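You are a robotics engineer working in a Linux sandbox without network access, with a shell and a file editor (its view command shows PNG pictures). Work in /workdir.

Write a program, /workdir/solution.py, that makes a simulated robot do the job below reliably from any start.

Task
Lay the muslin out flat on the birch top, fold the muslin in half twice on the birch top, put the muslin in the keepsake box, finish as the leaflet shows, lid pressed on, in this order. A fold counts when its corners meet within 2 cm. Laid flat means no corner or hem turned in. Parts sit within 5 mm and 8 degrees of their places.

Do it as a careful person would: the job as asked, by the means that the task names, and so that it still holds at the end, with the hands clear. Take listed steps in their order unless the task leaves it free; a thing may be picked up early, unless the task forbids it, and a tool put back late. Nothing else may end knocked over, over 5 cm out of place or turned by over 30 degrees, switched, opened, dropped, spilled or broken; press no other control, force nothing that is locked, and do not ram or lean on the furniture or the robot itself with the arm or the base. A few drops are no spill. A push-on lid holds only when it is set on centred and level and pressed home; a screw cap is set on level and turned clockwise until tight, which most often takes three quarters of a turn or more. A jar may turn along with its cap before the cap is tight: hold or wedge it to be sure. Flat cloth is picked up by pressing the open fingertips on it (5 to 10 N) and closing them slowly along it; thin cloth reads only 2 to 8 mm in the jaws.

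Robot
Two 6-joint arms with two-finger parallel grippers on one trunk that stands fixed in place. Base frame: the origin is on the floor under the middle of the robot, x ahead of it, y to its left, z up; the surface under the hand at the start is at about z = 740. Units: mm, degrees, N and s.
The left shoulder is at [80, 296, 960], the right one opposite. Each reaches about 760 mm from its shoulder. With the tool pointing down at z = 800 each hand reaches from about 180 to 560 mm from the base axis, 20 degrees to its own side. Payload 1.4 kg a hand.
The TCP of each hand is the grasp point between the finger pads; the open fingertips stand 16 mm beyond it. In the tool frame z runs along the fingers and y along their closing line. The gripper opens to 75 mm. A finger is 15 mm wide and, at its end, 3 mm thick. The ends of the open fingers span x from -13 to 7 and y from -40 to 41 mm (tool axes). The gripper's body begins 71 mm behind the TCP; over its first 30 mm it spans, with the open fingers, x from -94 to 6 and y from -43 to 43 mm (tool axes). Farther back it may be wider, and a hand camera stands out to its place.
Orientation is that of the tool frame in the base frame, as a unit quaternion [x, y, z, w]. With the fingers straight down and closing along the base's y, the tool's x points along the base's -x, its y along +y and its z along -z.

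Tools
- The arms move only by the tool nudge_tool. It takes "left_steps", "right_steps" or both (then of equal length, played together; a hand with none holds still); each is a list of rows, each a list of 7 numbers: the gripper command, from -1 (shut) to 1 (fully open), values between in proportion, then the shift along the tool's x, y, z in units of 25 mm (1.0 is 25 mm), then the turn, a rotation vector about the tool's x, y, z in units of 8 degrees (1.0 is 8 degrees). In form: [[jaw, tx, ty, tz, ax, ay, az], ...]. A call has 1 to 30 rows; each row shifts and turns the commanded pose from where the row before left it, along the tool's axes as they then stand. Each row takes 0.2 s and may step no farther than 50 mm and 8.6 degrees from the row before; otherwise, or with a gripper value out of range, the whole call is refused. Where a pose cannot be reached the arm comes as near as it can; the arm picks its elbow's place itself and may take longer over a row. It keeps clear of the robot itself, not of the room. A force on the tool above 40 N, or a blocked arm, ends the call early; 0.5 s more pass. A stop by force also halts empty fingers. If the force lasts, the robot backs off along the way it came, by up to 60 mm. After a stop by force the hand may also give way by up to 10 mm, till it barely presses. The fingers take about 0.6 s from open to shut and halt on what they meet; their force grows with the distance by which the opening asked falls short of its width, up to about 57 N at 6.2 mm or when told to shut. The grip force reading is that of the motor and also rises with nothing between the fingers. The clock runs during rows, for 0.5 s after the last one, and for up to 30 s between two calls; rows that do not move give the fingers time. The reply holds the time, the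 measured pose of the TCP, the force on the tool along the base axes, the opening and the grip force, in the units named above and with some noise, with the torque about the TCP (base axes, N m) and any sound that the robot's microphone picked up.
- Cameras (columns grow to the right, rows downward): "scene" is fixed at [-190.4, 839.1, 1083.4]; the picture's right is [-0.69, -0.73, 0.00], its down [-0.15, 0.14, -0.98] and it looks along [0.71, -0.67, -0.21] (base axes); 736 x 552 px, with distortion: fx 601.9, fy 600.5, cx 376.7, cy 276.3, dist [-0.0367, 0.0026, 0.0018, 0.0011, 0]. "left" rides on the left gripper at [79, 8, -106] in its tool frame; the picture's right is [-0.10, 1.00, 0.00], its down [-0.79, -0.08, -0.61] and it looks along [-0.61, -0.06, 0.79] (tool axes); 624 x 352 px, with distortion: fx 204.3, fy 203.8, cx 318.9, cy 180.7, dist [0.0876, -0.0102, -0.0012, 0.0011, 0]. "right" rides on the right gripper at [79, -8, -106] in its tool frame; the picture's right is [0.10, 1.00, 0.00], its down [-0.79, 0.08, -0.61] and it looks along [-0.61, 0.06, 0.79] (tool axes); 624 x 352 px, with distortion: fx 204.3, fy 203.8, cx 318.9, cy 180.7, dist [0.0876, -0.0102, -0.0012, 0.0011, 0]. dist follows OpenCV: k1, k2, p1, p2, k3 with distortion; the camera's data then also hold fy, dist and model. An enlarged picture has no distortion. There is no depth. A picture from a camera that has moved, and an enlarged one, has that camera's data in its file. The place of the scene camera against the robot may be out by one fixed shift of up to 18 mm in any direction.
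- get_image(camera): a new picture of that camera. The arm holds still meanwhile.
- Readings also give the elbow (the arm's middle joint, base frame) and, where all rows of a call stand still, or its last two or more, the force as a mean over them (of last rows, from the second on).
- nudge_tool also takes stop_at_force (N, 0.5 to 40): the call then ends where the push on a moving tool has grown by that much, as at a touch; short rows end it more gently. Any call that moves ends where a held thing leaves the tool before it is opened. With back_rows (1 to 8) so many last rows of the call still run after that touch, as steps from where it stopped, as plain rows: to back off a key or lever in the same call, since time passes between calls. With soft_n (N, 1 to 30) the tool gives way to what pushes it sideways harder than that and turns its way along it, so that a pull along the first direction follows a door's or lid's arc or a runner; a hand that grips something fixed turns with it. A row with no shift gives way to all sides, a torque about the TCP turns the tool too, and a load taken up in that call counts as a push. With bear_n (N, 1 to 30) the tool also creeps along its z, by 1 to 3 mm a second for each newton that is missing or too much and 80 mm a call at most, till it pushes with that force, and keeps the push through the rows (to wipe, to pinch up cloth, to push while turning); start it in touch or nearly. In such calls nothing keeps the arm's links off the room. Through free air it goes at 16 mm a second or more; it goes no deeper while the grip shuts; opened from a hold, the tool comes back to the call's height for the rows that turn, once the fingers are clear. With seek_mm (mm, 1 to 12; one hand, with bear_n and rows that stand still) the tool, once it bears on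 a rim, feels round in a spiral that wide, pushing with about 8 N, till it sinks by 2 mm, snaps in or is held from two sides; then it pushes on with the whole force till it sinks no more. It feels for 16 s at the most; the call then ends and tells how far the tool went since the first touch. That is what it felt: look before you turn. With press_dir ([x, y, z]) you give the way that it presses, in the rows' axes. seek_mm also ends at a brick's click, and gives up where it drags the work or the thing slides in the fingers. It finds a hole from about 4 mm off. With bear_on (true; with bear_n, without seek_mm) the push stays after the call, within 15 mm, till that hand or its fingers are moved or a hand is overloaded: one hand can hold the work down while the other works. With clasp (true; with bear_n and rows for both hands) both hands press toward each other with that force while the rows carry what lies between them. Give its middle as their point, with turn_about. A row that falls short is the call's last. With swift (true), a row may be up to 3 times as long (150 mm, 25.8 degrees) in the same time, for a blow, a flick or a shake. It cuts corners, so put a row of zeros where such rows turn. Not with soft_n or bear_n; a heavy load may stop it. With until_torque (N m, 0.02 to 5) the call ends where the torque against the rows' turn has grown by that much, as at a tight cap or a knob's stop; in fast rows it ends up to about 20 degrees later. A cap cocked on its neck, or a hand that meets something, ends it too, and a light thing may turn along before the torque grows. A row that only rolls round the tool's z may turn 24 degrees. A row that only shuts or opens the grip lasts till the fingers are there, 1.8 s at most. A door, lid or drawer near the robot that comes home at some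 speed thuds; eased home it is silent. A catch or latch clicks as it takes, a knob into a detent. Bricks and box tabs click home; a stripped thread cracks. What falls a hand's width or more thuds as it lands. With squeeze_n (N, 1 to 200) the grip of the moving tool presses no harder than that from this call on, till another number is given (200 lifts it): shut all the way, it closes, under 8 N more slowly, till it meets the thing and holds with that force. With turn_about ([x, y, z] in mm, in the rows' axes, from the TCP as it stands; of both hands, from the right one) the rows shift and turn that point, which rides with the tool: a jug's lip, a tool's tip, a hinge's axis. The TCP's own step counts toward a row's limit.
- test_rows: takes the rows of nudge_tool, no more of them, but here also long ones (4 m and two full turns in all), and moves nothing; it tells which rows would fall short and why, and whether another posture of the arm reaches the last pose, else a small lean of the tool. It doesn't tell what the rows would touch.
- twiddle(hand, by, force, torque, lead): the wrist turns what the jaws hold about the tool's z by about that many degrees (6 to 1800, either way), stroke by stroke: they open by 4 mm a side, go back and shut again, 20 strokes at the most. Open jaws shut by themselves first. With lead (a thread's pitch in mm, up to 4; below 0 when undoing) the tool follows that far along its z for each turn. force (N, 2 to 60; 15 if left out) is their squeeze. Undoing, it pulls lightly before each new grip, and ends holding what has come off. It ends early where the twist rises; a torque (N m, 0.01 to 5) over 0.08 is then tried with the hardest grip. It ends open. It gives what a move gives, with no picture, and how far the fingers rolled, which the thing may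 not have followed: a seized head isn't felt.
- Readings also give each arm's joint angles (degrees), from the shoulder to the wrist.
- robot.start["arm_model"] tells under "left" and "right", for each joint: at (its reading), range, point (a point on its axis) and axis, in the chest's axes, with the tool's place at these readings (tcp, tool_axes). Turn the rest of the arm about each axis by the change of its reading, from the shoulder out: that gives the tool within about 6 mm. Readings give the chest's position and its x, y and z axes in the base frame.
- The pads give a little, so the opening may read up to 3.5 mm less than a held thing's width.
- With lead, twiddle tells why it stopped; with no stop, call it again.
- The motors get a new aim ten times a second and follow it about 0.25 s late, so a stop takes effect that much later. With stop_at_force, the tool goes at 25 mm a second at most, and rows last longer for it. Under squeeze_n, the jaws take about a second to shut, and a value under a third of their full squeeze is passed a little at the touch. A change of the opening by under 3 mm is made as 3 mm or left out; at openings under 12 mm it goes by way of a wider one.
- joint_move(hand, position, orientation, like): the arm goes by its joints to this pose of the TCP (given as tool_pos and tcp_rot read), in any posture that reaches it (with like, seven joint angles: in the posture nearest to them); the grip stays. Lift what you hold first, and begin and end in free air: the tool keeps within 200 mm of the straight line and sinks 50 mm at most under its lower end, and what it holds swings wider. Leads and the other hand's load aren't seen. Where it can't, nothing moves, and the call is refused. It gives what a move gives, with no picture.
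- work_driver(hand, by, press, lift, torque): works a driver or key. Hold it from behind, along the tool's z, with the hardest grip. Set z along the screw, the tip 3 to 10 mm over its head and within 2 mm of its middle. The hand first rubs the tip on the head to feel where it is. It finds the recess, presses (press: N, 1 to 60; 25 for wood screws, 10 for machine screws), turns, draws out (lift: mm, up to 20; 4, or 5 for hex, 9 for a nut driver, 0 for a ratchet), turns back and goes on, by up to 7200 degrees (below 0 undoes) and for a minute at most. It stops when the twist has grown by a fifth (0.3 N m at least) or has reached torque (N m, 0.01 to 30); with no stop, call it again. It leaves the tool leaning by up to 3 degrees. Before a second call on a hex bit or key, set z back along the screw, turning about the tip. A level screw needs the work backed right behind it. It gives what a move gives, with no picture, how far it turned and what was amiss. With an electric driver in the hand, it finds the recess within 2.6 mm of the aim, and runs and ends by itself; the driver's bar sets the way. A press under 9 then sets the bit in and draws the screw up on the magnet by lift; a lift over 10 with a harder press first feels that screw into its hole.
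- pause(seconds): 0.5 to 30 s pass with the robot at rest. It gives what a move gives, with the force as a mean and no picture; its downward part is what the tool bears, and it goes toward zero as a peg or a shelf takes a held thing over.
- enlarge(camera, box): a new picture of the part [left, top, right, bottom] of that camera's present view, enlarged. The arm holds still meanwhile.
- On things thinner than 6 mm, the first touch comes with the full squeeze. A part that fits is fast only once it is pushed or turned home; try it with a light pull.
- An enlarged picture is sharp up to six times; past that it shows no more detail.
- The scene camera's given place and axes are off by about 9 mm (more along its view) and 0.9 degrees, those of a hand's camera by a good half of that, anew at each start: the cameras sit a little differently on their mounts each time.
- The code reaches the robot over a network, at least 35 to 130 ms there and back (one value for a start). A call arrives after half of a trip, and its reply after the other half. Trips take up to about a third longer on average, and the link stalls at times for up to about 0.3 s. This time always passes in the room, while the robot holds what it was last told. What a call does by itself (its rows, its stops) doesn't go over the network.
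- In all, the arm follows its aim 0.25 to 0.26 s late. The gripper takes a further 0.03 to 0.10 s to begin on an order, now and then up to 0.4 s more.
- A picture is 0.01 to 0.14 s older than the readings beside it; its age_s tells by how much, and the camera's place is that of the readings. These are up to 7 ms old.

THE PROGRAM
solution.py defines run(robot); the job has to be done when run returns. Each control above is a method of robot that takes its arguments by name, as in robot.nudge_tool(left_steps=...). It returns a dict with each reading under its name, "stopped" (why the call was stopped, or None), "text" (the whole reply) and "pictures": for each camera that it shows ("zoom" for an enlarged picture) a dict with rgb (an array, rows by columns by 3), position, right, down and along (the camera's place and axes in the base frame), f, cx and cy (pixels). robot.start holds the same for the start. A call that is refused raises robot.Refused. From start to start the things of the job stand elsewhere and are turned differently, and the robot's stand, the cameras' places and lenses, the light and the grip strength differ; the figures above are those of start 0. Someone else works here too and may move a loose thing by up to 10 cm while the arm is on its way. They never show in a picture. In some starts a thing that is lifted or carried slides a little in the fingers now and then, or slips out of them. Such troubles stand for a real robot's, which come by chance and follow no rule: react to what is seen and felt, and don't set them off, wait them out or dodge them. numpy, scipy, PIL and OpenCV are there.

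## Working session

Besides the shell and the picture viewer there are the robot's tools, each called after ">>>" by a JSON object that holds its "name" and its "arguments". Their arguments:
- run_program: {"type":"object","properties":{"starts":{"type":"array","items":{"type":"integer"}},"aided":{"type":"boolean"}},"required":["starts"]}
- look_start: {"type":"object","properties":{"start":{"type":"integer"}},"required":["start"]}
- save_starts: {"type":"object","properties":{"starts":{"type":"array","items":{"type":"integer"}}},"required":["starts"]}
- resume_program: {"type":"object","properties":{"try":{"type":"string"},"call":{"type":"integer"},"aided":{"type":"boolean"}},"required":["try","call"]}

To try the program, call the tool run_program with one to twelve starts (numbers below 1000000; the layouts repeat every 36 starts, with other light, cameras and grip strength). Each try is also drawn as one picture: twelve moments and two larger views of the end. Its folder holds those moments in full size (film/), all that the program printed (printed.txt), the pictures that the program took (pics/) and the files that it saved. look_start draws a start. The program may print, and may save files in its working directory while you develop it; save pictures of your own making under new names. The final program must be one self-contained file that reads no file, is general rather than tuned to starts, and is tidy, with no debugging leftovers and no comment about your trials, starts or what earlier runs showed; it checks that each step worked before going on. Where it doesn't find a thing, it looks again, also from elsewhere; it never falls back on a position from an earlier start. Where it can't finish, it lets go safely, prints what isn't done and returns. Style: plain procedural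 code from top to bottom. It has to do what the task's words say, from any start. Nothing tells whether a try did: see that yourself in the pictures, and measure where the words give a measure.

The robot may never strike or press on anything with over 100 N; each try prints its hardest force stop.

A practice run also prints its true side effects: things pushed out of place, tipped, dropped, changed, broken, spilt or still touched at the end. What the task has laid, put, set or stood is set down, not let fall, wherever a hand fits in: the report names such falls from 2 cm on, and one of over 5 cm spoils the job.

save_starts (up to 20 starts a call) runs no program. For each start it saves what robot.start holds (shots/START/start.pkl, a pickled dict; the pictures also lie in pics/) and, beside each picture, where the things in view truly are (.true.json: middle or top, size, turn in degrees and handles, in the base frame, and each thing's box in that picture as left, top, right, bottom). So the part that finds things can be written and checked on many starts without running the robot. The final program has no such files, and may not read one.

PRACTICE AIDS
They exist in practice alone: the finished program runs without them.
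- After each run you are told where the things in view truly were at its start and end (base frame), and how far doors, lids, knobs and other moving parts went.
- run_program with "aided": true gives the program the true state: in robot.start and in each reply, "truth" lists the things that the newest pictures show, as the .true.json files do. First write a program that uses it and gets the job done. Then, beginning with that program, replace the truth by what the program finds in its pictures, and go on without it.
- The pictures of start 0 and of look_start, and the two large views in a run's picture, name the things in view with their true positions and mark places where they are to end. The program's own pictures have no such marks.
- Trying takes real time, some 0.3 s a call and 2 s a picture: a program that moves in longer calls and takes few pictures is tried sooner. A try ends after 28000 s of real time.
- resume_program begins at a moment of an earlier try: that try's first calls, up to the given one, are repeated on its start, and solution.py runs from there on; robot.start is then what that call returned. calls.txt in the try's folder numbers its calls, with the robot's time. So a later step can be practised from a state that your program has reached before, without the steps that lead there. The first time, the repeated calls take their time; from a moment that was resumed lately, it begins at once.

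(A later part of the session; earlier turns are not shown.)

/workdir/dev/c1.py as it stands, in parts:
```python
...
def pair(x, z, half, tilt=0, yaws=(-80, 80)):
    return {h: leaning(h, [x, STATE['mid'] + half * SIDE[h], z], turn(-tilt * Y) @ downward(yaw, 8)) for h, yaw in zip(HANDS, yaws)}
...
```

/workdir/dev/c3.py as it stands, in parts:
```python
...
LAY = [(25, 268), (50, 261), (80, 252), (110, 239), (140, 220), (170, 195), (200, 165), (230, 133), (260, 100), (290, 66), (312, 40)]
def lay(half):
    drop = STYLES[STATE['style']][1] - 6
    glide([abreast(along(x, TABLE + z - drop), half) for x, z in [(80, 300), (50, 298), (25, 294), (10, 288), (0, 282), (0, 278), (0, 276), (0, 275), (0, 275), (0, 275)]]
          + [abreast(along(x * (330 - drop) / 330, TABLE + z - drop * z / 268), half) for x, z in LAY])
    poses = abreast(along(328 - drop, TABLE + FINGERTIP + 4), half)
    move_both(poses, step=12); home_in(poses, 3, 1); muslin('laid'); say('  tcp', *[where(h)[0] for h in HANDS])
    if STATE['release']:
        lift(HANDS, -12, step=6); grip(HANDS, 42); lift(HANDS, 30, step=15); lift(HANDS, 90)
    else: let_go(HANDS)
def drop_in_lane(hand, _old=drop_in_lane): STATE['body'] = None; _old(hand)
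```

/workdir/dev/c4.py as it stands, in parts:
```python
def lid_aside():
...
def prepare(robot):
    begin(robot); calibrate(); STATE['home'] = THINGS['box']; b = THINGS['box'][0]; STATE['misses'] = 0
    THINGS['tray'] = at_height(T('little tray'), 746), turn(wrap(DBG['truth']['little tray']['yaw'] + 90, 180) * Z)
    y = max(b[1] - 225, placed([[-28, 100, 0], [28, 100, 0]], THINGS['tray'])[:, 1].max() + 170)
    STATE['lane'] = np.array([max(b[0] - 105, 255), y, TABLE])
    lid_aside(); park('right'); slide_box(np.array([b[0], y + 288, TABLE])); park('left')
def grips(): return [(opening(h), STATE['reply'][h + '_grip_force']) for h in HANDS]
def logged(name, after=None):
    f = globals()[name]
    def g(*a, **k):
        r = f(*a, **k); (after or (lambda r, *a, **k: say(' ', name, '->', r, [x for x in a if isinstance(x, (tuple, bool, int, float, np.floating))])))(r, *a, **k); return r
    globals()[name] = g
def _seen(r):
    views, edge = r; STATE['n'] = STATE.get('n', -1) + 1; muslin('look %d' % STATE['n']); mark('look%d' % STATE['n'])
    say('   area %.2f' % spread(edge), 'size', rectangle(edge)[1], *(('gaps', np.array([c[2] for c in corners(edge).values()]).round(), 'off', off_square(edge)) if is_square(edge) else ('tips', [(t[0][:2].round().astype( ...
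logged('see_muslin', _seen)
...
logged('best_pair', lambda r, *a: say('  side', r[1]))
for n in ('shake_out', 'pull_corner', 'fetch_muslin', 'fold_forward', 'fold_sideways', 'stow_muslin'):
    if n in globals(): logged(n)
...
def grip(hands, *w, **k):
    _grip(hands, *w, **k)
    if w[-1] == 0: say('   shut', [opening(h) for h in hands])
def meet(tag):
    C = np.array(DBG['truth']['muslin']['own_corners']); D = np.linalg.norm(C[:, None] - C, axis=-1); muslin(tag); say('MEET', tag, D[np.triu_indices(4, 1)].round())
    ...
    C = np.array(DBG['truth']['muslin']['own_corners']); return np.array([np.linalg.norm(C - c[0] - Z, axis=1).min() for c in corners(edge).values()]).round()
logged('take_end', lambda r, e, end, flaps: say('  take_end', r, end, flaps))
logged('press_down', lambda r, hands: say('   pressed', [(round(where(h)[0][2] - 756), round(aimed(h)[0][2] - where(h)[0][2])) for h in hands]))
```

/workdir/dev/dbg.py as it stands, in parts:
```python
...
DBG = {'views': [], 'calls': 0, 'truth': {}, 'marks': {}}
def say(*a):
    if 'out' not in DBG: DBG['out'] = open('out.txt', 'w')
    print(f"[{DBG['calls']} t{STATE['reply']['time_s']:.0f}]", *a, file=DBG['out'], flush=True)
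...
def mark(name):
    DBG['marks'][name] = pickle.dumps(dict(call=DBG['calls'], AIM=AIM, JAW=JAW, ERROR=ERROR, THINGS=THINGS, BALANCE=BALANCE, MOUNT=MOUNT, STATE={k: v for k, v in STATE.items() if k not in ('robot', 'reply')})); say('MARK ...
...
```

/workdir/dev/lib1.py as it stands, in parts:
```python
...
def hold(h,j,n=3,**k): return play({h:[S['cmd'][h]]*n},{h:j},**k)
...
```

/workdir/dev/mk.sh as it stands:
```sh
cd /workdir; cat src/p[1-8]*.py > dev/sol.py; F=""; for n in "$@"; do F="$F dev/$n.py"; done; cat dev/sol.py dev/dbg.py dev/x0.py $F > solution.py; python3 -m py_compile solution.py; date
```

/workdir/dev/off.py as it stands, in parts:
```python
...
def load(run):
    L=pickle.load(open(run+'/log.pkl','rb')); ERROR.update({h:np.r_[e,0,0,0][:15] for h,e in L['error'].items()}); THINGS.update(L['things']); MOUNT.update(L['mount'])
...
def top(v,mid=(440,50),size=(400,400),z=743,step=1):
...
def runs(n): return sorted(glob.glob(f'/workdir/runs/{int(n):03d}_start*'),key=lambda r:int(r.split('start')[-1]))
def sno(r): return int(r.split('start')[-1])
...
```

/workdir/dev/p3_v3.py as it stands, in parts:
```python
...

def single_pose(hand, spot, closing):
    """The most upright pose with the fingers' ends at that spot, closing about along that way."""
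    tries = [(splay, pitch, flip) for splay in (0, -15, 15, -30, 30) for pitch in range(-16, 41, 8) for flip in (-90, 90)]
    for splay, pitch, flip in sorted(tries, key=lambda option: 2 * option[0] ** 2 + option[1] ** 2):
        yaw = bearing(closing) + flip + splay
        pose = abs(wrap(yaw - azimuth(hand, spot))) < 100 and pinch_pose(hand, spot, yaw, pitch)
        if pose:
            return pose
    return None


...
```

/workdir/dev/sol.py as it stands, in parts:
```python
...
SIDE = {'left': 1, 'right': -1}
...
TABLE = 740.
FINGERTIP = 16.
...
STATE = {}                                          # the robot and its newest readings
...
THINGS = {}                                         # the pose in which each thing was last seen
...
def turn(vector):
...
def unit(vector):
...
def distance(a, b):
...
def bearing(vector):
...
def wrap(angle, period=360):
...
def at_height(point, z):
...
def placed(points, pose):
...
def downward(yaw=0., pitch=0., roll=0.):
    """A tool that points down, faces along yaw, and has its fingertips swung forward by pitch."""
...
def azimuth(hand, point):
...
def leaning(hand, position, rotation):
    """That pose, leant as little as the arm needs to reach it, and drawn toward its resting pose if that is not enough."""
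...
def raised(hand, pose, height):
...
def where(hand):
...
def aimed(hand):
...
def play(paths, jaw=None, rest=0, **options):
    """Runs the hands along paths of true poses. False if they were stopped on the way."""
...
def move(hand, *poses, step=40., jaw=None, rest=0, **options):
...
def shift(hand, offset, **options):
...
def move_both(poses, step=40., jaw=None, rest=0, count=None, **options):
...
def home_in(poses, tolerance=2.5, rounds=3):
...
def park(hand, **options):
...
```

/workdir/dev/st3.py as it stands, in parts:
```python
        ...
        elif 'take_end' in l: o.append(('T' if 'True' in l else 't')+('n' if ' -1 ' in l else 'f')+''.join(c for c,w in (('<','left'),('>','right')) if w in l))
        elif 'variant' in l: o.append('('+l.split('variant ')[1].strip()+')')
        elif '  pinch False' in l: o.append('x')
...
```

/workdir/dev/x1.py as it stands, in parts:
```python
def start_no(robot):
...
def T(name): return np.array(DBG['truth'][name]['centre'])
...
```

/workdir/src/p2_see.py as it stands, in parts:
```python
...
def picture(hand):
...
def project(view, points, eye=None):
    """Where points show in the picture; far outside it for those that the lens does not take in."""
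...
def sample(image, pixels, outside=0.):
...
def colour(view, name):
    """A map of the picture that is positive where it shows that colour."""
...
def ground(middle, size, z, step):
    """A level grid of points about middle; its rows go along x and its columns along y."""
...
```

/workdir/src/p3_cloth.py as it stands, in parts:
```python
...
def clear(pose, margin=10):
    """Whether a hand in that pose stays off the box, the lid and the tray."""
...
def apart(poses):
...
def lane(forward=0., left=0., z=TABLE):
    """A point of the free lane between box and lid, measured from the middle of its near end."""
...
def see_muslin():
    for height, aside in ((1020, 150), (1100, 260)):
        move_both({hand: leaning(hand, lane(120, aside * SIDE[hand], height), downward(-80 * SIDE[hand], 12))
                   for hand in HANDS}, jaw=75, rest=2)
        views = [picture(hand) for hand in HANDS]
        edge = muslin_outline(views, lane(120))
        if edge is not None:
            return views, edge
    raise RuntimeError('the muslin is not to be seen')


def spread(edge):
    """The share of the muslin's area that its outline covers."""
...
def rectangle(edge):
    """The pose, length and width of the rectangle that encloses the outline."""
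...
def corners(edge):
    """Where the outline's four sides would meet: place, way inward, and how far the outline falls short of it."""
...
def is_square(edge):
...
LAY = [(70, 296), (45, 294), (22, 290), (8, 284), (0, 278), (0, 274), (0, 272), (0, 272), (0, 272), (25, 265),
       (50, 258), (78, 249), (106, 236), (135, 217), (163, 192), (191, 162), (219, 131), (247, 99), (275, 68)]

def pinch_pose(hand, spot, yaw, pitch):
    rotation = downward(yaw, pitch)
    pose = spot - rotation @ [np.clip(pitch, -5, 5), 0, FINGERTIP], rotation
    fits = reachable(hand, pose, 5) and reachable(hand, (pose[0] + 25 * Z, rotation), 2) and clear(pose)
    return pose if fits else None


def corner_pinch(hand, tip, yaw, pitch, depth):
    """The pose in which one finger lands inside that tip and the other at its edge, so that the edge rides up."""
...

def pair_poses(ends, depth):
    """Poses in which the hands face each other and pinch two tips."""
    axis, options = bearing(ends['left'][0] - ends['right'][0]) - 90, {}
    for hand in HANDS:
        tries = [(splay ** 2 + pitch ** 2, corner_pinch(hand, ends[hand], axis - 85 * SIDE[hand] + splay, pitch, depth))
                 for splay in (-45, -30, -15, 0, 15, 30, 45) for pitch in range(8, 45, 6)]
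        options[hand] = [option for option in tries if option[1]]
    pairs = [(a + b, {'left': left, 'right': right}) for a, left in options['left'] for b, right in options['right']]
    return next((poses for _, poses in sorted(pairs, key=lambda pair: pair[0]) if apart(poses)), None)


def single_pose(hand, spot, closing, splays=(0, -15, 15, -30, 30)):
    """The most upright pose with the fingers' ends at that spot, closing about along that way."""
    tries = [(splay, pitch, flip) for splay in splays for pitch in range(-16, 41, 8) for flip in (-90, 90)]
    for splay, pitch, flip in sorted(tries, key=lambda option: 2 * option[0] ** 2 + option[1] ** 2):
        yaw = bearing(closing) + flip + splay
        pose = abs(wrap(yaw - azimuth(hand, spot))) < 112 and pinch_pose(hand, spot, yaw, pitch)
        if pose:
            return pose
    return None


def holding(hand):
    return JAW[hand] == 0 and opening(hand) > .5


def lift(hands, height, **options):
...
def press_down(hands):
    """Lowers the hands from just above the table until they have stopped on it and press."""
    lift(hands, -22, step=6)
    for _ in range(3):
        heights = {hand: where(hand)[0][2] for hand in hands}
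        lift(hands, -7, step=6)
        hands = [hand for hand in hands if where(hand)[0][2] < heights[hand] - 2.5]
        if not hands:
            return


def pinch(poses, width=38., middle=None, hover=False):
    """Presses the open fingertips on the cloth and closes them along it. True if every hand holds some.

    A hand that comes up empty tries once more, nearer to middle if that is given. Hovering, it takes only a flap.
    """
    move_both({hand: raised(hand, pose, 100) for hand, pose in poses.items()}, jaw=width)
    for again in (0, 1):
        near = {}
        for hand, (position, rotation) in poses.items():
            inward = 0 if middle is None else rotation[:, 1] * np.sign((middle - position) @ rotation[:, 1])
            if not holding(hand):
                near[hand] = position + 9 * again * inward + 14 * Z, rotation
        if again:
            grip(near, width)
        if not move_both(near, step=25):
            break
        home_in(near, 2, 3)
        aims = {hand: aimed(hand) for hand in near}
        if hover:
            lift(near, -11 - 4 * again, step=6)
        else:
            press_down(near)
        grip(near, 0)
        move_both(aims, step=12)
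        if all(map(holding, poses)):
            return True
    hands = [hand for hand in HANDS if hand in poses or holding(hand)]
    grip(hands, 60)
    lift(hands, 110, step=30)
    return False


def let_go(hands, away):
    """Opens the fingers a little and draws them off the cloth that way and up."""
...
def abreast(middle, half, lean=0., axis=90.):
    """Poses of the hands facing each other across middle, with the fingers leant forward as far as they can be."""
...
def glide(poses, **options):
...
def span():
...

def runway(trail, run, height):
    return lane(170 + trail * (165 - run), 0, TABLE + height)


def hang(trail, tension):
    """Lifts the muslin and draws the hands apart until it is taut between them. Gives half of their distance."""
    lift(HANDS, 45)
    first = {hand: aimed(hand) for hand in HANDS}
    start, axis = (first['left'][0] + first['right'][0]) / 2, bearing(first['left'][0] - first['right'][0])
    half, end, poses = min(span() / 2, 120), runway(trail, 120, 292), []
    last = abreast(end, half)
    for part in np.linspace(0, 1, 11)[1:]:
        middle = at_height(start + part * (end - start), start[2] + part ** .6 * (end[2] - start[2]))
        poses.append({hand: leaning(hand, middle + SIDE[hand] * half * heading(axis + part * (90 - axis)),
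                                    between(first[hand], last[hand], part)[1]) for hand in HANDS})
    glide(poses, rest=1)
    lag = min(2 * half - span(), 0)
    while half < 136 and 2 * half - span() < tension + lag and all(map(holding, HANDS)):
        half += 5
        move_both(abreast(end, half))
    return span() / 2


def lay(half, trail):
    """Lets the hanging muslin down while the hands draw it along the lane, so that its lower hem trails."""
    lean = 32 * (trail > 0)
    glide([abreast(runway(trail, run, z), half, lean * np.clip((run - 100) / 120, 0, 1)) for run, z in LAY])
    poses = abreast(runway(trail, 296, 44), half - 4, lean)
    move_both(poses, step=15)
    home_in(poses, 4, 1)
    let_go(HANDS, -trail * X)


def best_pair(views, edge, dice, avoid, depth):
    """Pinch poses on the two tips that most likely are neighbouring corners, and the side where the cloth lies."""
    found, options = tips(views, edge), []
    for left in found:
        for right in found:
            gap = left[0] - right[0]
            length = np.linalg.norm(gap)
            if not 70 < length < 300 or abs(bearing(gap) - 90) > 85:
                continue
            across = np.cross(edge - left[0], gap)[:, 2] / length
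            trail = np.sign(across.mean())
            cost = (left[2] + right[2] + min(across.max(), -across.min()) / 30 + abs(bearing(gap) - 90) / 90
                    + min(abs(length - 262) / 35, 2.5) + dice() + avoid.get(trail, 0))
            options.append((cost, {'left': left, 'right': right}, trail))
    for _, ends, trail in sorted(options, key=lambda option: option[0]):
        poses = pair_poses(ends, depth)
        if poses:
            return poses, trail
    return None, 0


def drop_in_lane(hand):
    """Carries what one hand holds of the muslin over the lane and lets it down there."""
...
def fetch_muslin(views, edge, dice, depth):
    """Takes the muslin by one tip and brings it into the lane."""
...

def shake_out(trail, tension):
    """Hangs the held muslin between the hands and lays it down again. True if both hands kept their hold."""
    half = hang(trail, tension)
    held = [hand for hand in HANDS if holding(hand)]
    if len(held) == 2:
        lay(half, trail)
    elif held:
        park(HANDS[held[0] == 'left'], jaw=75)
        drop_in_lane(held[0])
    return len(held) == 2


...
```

View /workdir/dev/a.png

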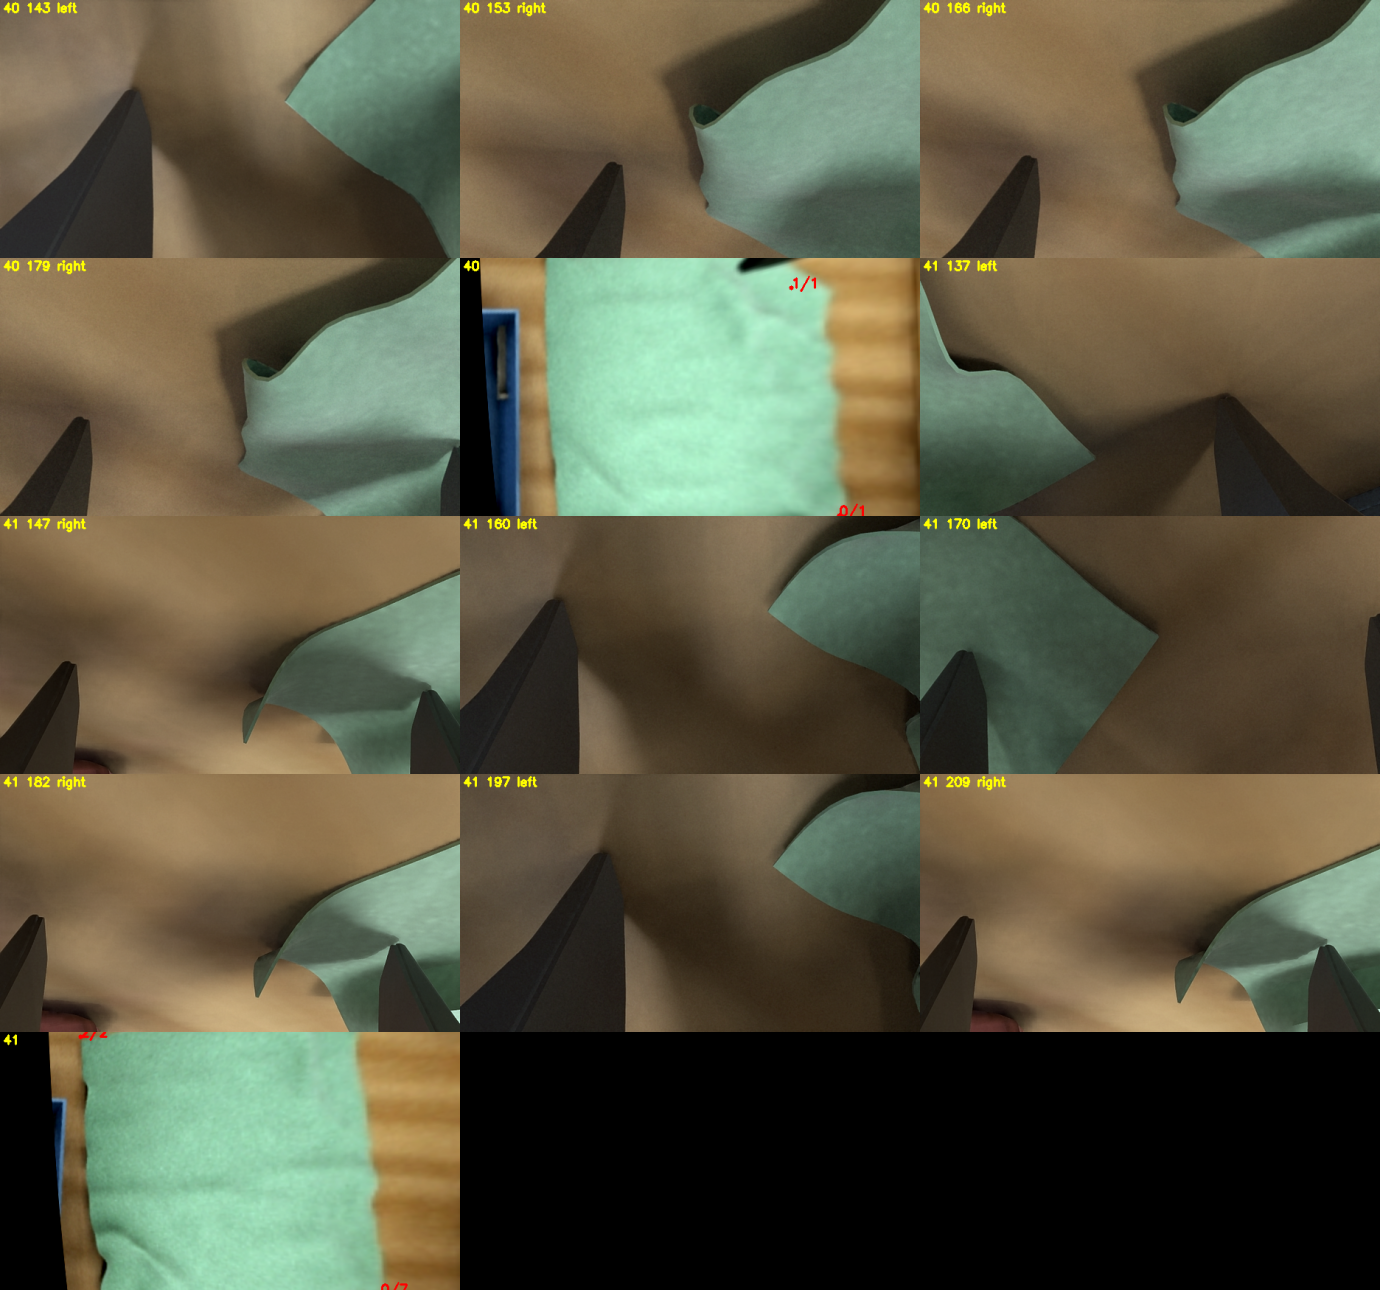

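```bash
cd /workdir
python3 - <<'E'
p='src/p2_see.py'; s=open(p).read()
s=s.replace("""            'wood':""","""            'pink': lambda: np.minimum(red - .28, blue + .08),
            'wood':""")
open(p,'w').write(s)
p='src/p3_cloth.py'; s=open(p).read()
s=s.replace('''        if edge is not None:
            return views, edge
''','''        if edge is not None:
            grid = ground(lane(300), (200, 500), TABLE + 5, 5.)
            pink = np.any([sample(colour(view, 'pink'), project(view, grid)) > 0 for view in views], 0)
            STATE['shirt'] = grid[cv2.erode(np.uint8(pink), np.ones((2, 2), np.uint8)) > 0]
            return views, edge
''')
s=s.replace('''and clear(pose)
    return pose if fits else None
''','''and clear(pose)
    return pose if fits and np.all(distance(STATE['shirt'], spot) > 45) else None
''')
a=s.index('def pair_poses('); b=s.index('def single_pose(')
s=s[:a]+'''def facing_poses(pose_for, axis=90.):
    """Of the poses that pose_for(hand, yaw, pitch) offers, those in which the hands best face each other."""
    options = {}
    for hand in HANDS:
        tries = [(splay ** 2 + pitch ** 2, pose_for(hand, axis - 90 - 85 * SIDE[hand] + splay, pitch))
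                 for splay in (-45, -30, -15, 0, 15, 30, 45) for pitch in range(8, 45, 6)]
        options[hand] = [option for option in tries if option[1]]
    pairs = [(a + b, {'left': left, 'right': right}) for a, left in options['left'] for b, right in options['right']]
    return next((poses for _, poses in sorted(pairs, key=lambda pair: pair[0]) if apart(poses)), None)


def pair_poses(ends, depth):
    return facing_poses(lambda hand, yaw, pitch: corner_pinch(hand, ends[hand], yaw, pitch, depth),
                        bearing(ends['left'][0] - ends['right'][0]))


'''+s[b:]
s=s.replace(", middle=None, hover=False):",", middle=None):").replace(" Hovering, it takes only a flap.","").replace('''        if hover:
            lift(near, -11 - 4 * again, step=6)
        else:
            press_down(near)
''','''        press_down(near)
''').replace('''    hands = [hand for hand in HANDS if hand in poses or holding(hand)]
    grip(hands, 60)
    lift(hands, 110, step=30)
''','''    grip(poses, 60)
    lift(poses, 110, step=30)
''')
s=s.replace('''def runway(trail, run, height):
    return lane(170 + trail * (165 - run), 0, TABLE + height)


def hang(trail, tension):''','''def hang(tension):''').replace("runway(trail, 120, 292)","lane(215, 0, TABLE + 292)")
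a=s.index('def lay(half'); b=s.index('def best_pair(')
s=s[:a]+'''def lay(half):
    """Lets the hanging muslin down while the hands draw it toward the robot, so that its lower hem trails."""
    glide([abreast(lane(335 - run, 0, TABLE + z), half, LEAN * np.clip((run - 100) / 120, 0, 1)) for run, z in LAY])
    poses = abreast(lane(39, 0, TABLE + 44), half - 4, LEAN)
    move_both(poses, step=15)
    home_in(poses, 4, 1)
    let_go(HANDS, -X)


'''+s[b:]
s=s.replace("\n\n\ndef pinch_pose(",'''
LEAN = 30.
FIRST_FOLD = [(0, 165), (0, 165), (0, 151), (12, 143), (30, 137), (50, 131), (70, 124), (90, 115), (110, 103),
              (130, 88), (150, 69), (170, 47), (186, 27)]
SECOND_FOLD = [(0, 150), (0, 150), (4, 134), (16, 124), (34, 116), (54, 109), (74, 102), (94, 94), (114, 84), (134, 70),
               (152, 54), (169, 36), (185, 18)]


def pinch_pose(''')
s=s[:s.index('def shake_out(')]+'''def shake_out(edge, poses):
    """Hangs the muslin between the hands and lays it down again. True if both hands kept their hold."""
    if not pinch(poses, middle=edge.mean(0)):
        return False
    half = hang(8 if is_square(edge) else 12)
    held = [hand for hand in HANDS if holding(hand)]
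    if len(held) == 2:
        lay(half)
    elif held:
        park(HANDS[held[0] == 'left'], jaw=75)
        drop_in_lane(held[0])
    return len(held) == 2


def smooth_corner(edge, key):
    """Pins the muslin with one hand and strokes a corner outward with the other, which opens a flap on top."""
    point, inward, gap = corners(edge)[key]
    hand, pin = key[1], HANDS[key[1] == 'left']
    spots, stroke = {hand: point + (2 * gap + 25) * inward, pin: point + 260 * inward}, -(2 * gap + 33) * inward

    def pose_for(which, yaw, pitch):
        free = which == pin or pinch_pose(hand, spots[hand] + stroke, yaw, pitch)
        return free and pinch_pose(which, spots[which], yaw, pitch)

    poses = facing_poses(pose_for)
    if not poses:
        return
    move_both({which: raised(which, pose, 100) for which, pose in poses.items()}, jaw=0)
    near = {which: (pose[0] + 14 * Z, pose[1]) for which, pose in poses.items()}
    if move_both(near, step=25):
        home_in(near, 3, 2)
        press_down(HANDS)
        heights = {hand: where(hand)[0][2] - STATE['stroke'], pin: aimed(pin)[0][2] - 8}
        move_both({which: (at_height(aimed(which)[0], z), aimed(which)[1]) for which, z in heights.items()}, step=6)
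        shift(hand, stroke, step=7)
    lift(HANDS, 100, step=25)


def in_lane(edge):
    middle, rotation = rectangle(edge)[0]
    return np.all(abs(middle - lane(160)) < [45, 35, 1]) and abs(bearing(rotation[:, 0])) < 16


def flatten(stuck=0):
    """Works on the muslin until it lies flat in the lane, and gives its outline then."""
    dice, before, smoothed, near_cost = np.random.default_rng(stuck), 0, False, 1.5
    for attempt in range(STATE.get("tries", 30)):
        views, edge = see_muslin()
        stuck, before = stuck + 1 if spread(edge) < before + .04 else stuck * (attempt == 0), spread(edge)
        poses = None
        if is_square(edge):
            found = corners(edge)
            turned = [key for key in found if found[key][2] > 8 + attempt * .3]
            if not turned and spread(edge) > .97 - attempt * .0015 and in_lane(edge):
                return edge
            if turned and not smoothed and spread(edge) > .91:
                for key in turned:
                    smooth_corner(edge, key)
                smoothed = True
                continue
            poses = pair_poses({hand: (point + max(gap - 6, 0) * inward, inward)
                                for hand in HANDS for point, inward, gap in [found[1, hand]]}, 4)
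        depth = 4 + 22 * (stuck > 1 and stuck % 2 == 0 and spread(edge) < .7)
        poses = poses or best_pair(views, edge, lambda: dice.random() * min(stuck, 3), {1: near_cost}, depth)[0]
        if not poses or stuck % 5 == 4 and spread(edge) < .7:
            fetch_muslin(views, edge, dice.random, depth)
        elif shake_out(edge, poses):
            near_cost, smoothed = 2.5, False
    raise RuntimeError('the muslin does not lie flat')


def fold_once(edge):
    """Lifts the muslin by its middle line, so that it hangs double, and lays it down. True if the hands kept hold."""
    found, trail = corners(edge), STATE['trail']
    spots = {hand: (found[-1, hand][0] + found[1, hand][0]) / 2 for hand in HANDS}
    across = unit(spots['left'] - spots['right'])
    poses = {hand: single_pose(hand, spots[hand] - 14 * SIDE[hand] * across, np.cross(across, Z), 8) for hand in HANDS}
    if not all(poses.values()) or not pinch(poses):
        return False
    half, middle = span() / 2 + 3, (spots['left'] + spots['right']) / 2
    move_both(abreast(middle + 60 * Z, half, 0, bearing(across)), step=25)
    start = 125 + 105 * trail
    glide([abreast(middle + part * (lane(start) - middle) + z * Z, half, 0, 90 + (1 - part) * (bearing(across) - 90))
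           for part, z in ((0, 100), (.1, 135), (.4, 160), (.7, 165))]
          + [abreast(lane(start - trail * run, 0, TABLE + z), half) for run, z in FIRST_FOLD])
    held = all(map(holding, HANDS))
    let_go(HANDS, -trail * X)
    return held


def fold_again(edge):
    """Lifts the strip by its middle with one hand and lays it down toward the box. True if the hand kept hold."""
    found, trail = corners(edge), STATE['trail']
    crease, hem = ((found[end, 'left'][0] + found[end, 'right'][0]) / 2 for end in (-trail, trail))
    spot = crease + STATE['inset'] * unit(hem - crease)
    park('right')
    grasp = single_pose('left', spot, found[-trail, 'left'][0] - found[-trail, 'right'][0])
    if not grasp or not pinch({'left': grasp}, 73):
        return False
    start = at_height([spot[0], lane()[1] - 130], TABLE)
    way = [(spot + part * (start - spot) + z * Z, 0) for part, z in ((0, 40), (0, 75), (0, 110), (.1, 140), (.4, 150), (.7, 150))]
    way += [(start + [0, run, z], run / 6) for run, z in SECOND_FOLD]
    play({'left': [leaning('left', ends - rotation @ [0, 0, FINGERTIP], rotation)
                   for ends, lean in way for rotation in [downward(0, 0, -lean)]]})
    held = holding('left')
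    let_go(['left'], Y)
    return held


def stow_muslin(edge):
    """Takes the folded muslin by its last crease, draws it over the rim and lays it in the front of the box."""
    found = corners(edge)
    near, far = found[-1, 'left'][0], found[1, 'left'][0]
    inward = np.cross(unit(far - near), Z)
    park('right')
    grasp = single_pose('left', (near + far) / 2 + 8 * inward, inward)
    if not grasp or not pinch({'left': grasp}, 50, edge.mean(0)):
        return False
    box = THINGS['box']
    way = [(grasp[0] + [0, y, z], grasp[1]) for y, z in ((10, 50), (20, 110), (40, 165))]
    way += [(placed([-20, y, z], box), box[1] @ downward())
            for y, z in ((-130, 190), (-60, 170), (0, 125), (40, 80), (62, 36))]
    move('left', *(leaning('left', *pose) for pose in way), step=22)
    held = holding('left')
    grip(['left'], 24)
    lift(['left'], 110, step=30)
    return held
'''
a=s.index('def single_pose('); b=s.index('def holding(')
s=s[:a]+'''def single_pose(hand, spot, closing, least=-16):
    """The most upright pose with the fingers' ends at that spot, closing about along that way."""
    tries = [(splay, pitch, flip) for splay in (0, -15, 15, -30, 30) for pitch in range(least, 41, 8) for flip in (-90, 90)]
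    for splay, pitch, flip in sorted(tries, key=lambda option: 9 * option[0] ** 2 + option[1] ** 2):
        yaw = bearing(closing) + flip + splay
        pose = abs(wrap(yaw - azimuth(hand, spot))) < 100 and pinch_pose(hand, spot, yaw, pitch)
        if pose:
            return pose
    return None


'''+s[b:]
s=s.replace("""    poses = {hand: single_pose(hand, spots[hand] - 14 * SIDE[hand] * across, np.cross(across, Z), 8) for hand in HANDS}
    if not all(poses.values()) or not pinch(poses):""","""    poses = facing_poses(lambda hand, yaw, pitch: pinch_pose(hand, spots[hand] - 14 * SIDE[hand] * across, yaw, pitch),
                         bearing(across))
    if not poses or not pinch(poses):""").replace("def single_pose(hand, spot, closing, least=-16)","def single_pose(hand, spot, closing)").replace("range(least, 41, 8)","range(-16, 41, 8)")
s=s.replace("tries = [(splay ** 2 + pitch ** 2, pose_for(hand, axis - 90 - 85 * SIDE[hand] + splay, pitch))","tries = [(2 * splay ** 2 + pitch ** 2, pose_for(hand, axis - 90 - 88 * SIDE[hand] + splay, pitch))")
open(p,'w').write(s)
s=open('dev/c4.py').read()
s=s.replace("'fold_forward', 'fold_sideways'","'fold_once', 'fold_again', 'smooth_corner'").replace("logged('take_end', lambda r, e, end, flaps: say('  take_end', r, end, flaps))\n","")
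s=s.replace("    lid_aside(); park('right');","    for _ in range(3):\n        lid_aside(); park('right'); picture('right')\n        if distance(T('keepsake lid'), THINGS['lid'][0]) < 15: break\n        THINGS['lid'] = THINGS['lid'][0], turn(DBG['truth']['keepsake lid']['yaw'] * Z)\n    pass;")
s=s.replace("if is_square(edge) else ('tips'","if is_square(edge) or STATE.get('folding') else ('tips'")
open('dev/c4.py','w').write(s)
s=open('dev/st3.py').read()
s=s.replace("        elif 'variant' in l","        elif 'smooth_corner' in l: o.append('S'+('n' if '(-1' in l else 'f')+('<' if 'left' in l else '>'))\n        elif 'fold_' in l or 'stow_' in l: o.append('F' if 'True' in l else 'f')\n        elif 'variant' in l")
open('dev/st3.py','w').write(s)
E
cat > dev/e26.py <<'E'
def main(robot):
    s = start_no(robot); prepare(robot); i = [0, 8, 22, 26, 31, 29, 14, 5, 15, 33].index(s)
    STATE.update(stroke=(4, 0)[i // 2 % 2], tries=16, trail=(1, -1)[i % 2], inset=(46, 54, 62)[i % 3]); say('variant', STATE['stroke'], STATE['trail'], STATE['inset'])
    edge = flatten(); say('FLAT'); mark('flat'); STATE['folding'] = 1
    for name, f in (('once', fold_once), ('twice', fold_again)):
        for _ in range(3):
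            before = spread(edge); ok = f(edge); views, edge = see_muslin()
            if ok or spread(edge) < before * .9: break
        meet(name); mark(name)
    for _ in range(3):
        if stow_muslin(edge): break
        views, edge = see_muslin()
    move('left', leaning('left', placed([-20, 0, 200], THINGS['box']), downward(0, 10)), jaw=75, rest=2); picture('left'); meet('stowed'); mark('stowed')
E
bash dev/mk.sh x1 c4 x2 x3 e26; cd dev; python3 - <<'E'
from off import *
r='../runs/039_start33'; V=load(r); O=[v for v in V if 'see_muslin' in v['tag']]; STATE.update(pickle.load(open(r+'/log.pkl','rb'))['state'])
for r in runs(39):
    V=load(r); O=[v for v in V if 'see_muslin' in v['tag']]; STATE.update(pickle.load(open(r+'/log.pkl','rb'))['state'])
    grid = ground(lane(300), (200, 500), TABLE + 5, 5.); pink = np.any([sample(colour(view, 'pink'), project(view, grid)) > 0 for view in O[:2]], 0)
    P=grid[cv2.erode(np.uint8(pink), np.ones((2, 2), np.uint8)) > 0]; print(sno(r),len(P),P.min(0) if len(P) else '',P.max(0) if len(P) else '')
E
```

```text
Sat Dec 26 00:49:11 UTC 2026
0 35 [654.6  31.1 745. ] [669.6 156.1 745. ]
5 48 [651.5 -79.7 745. ] [671.5  60.3 745. ]
8 54 [649.4  16.7 745. ] [669.4 161.7 745. ]
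14 57 [649.7  16.8 745. ] [669.7 321.8 745. ]
15 309 [600.    2.3 745. ] [655.  192.3 745. ]
22 51 [649.8  23.2 745. ] [669.8 163.2 745. ]
26 48 [649.6  20.4 745. ] [669.6 160.4 745. ]
29 44 [655.1  21.8 745. ] [670.1 161.8 745. ]
31 43 [653.5  22.8 745. ] [668.5 162.8 745. ]
33 761 [550.  -26.5 745. ] [655.  363.5 745. ]
```

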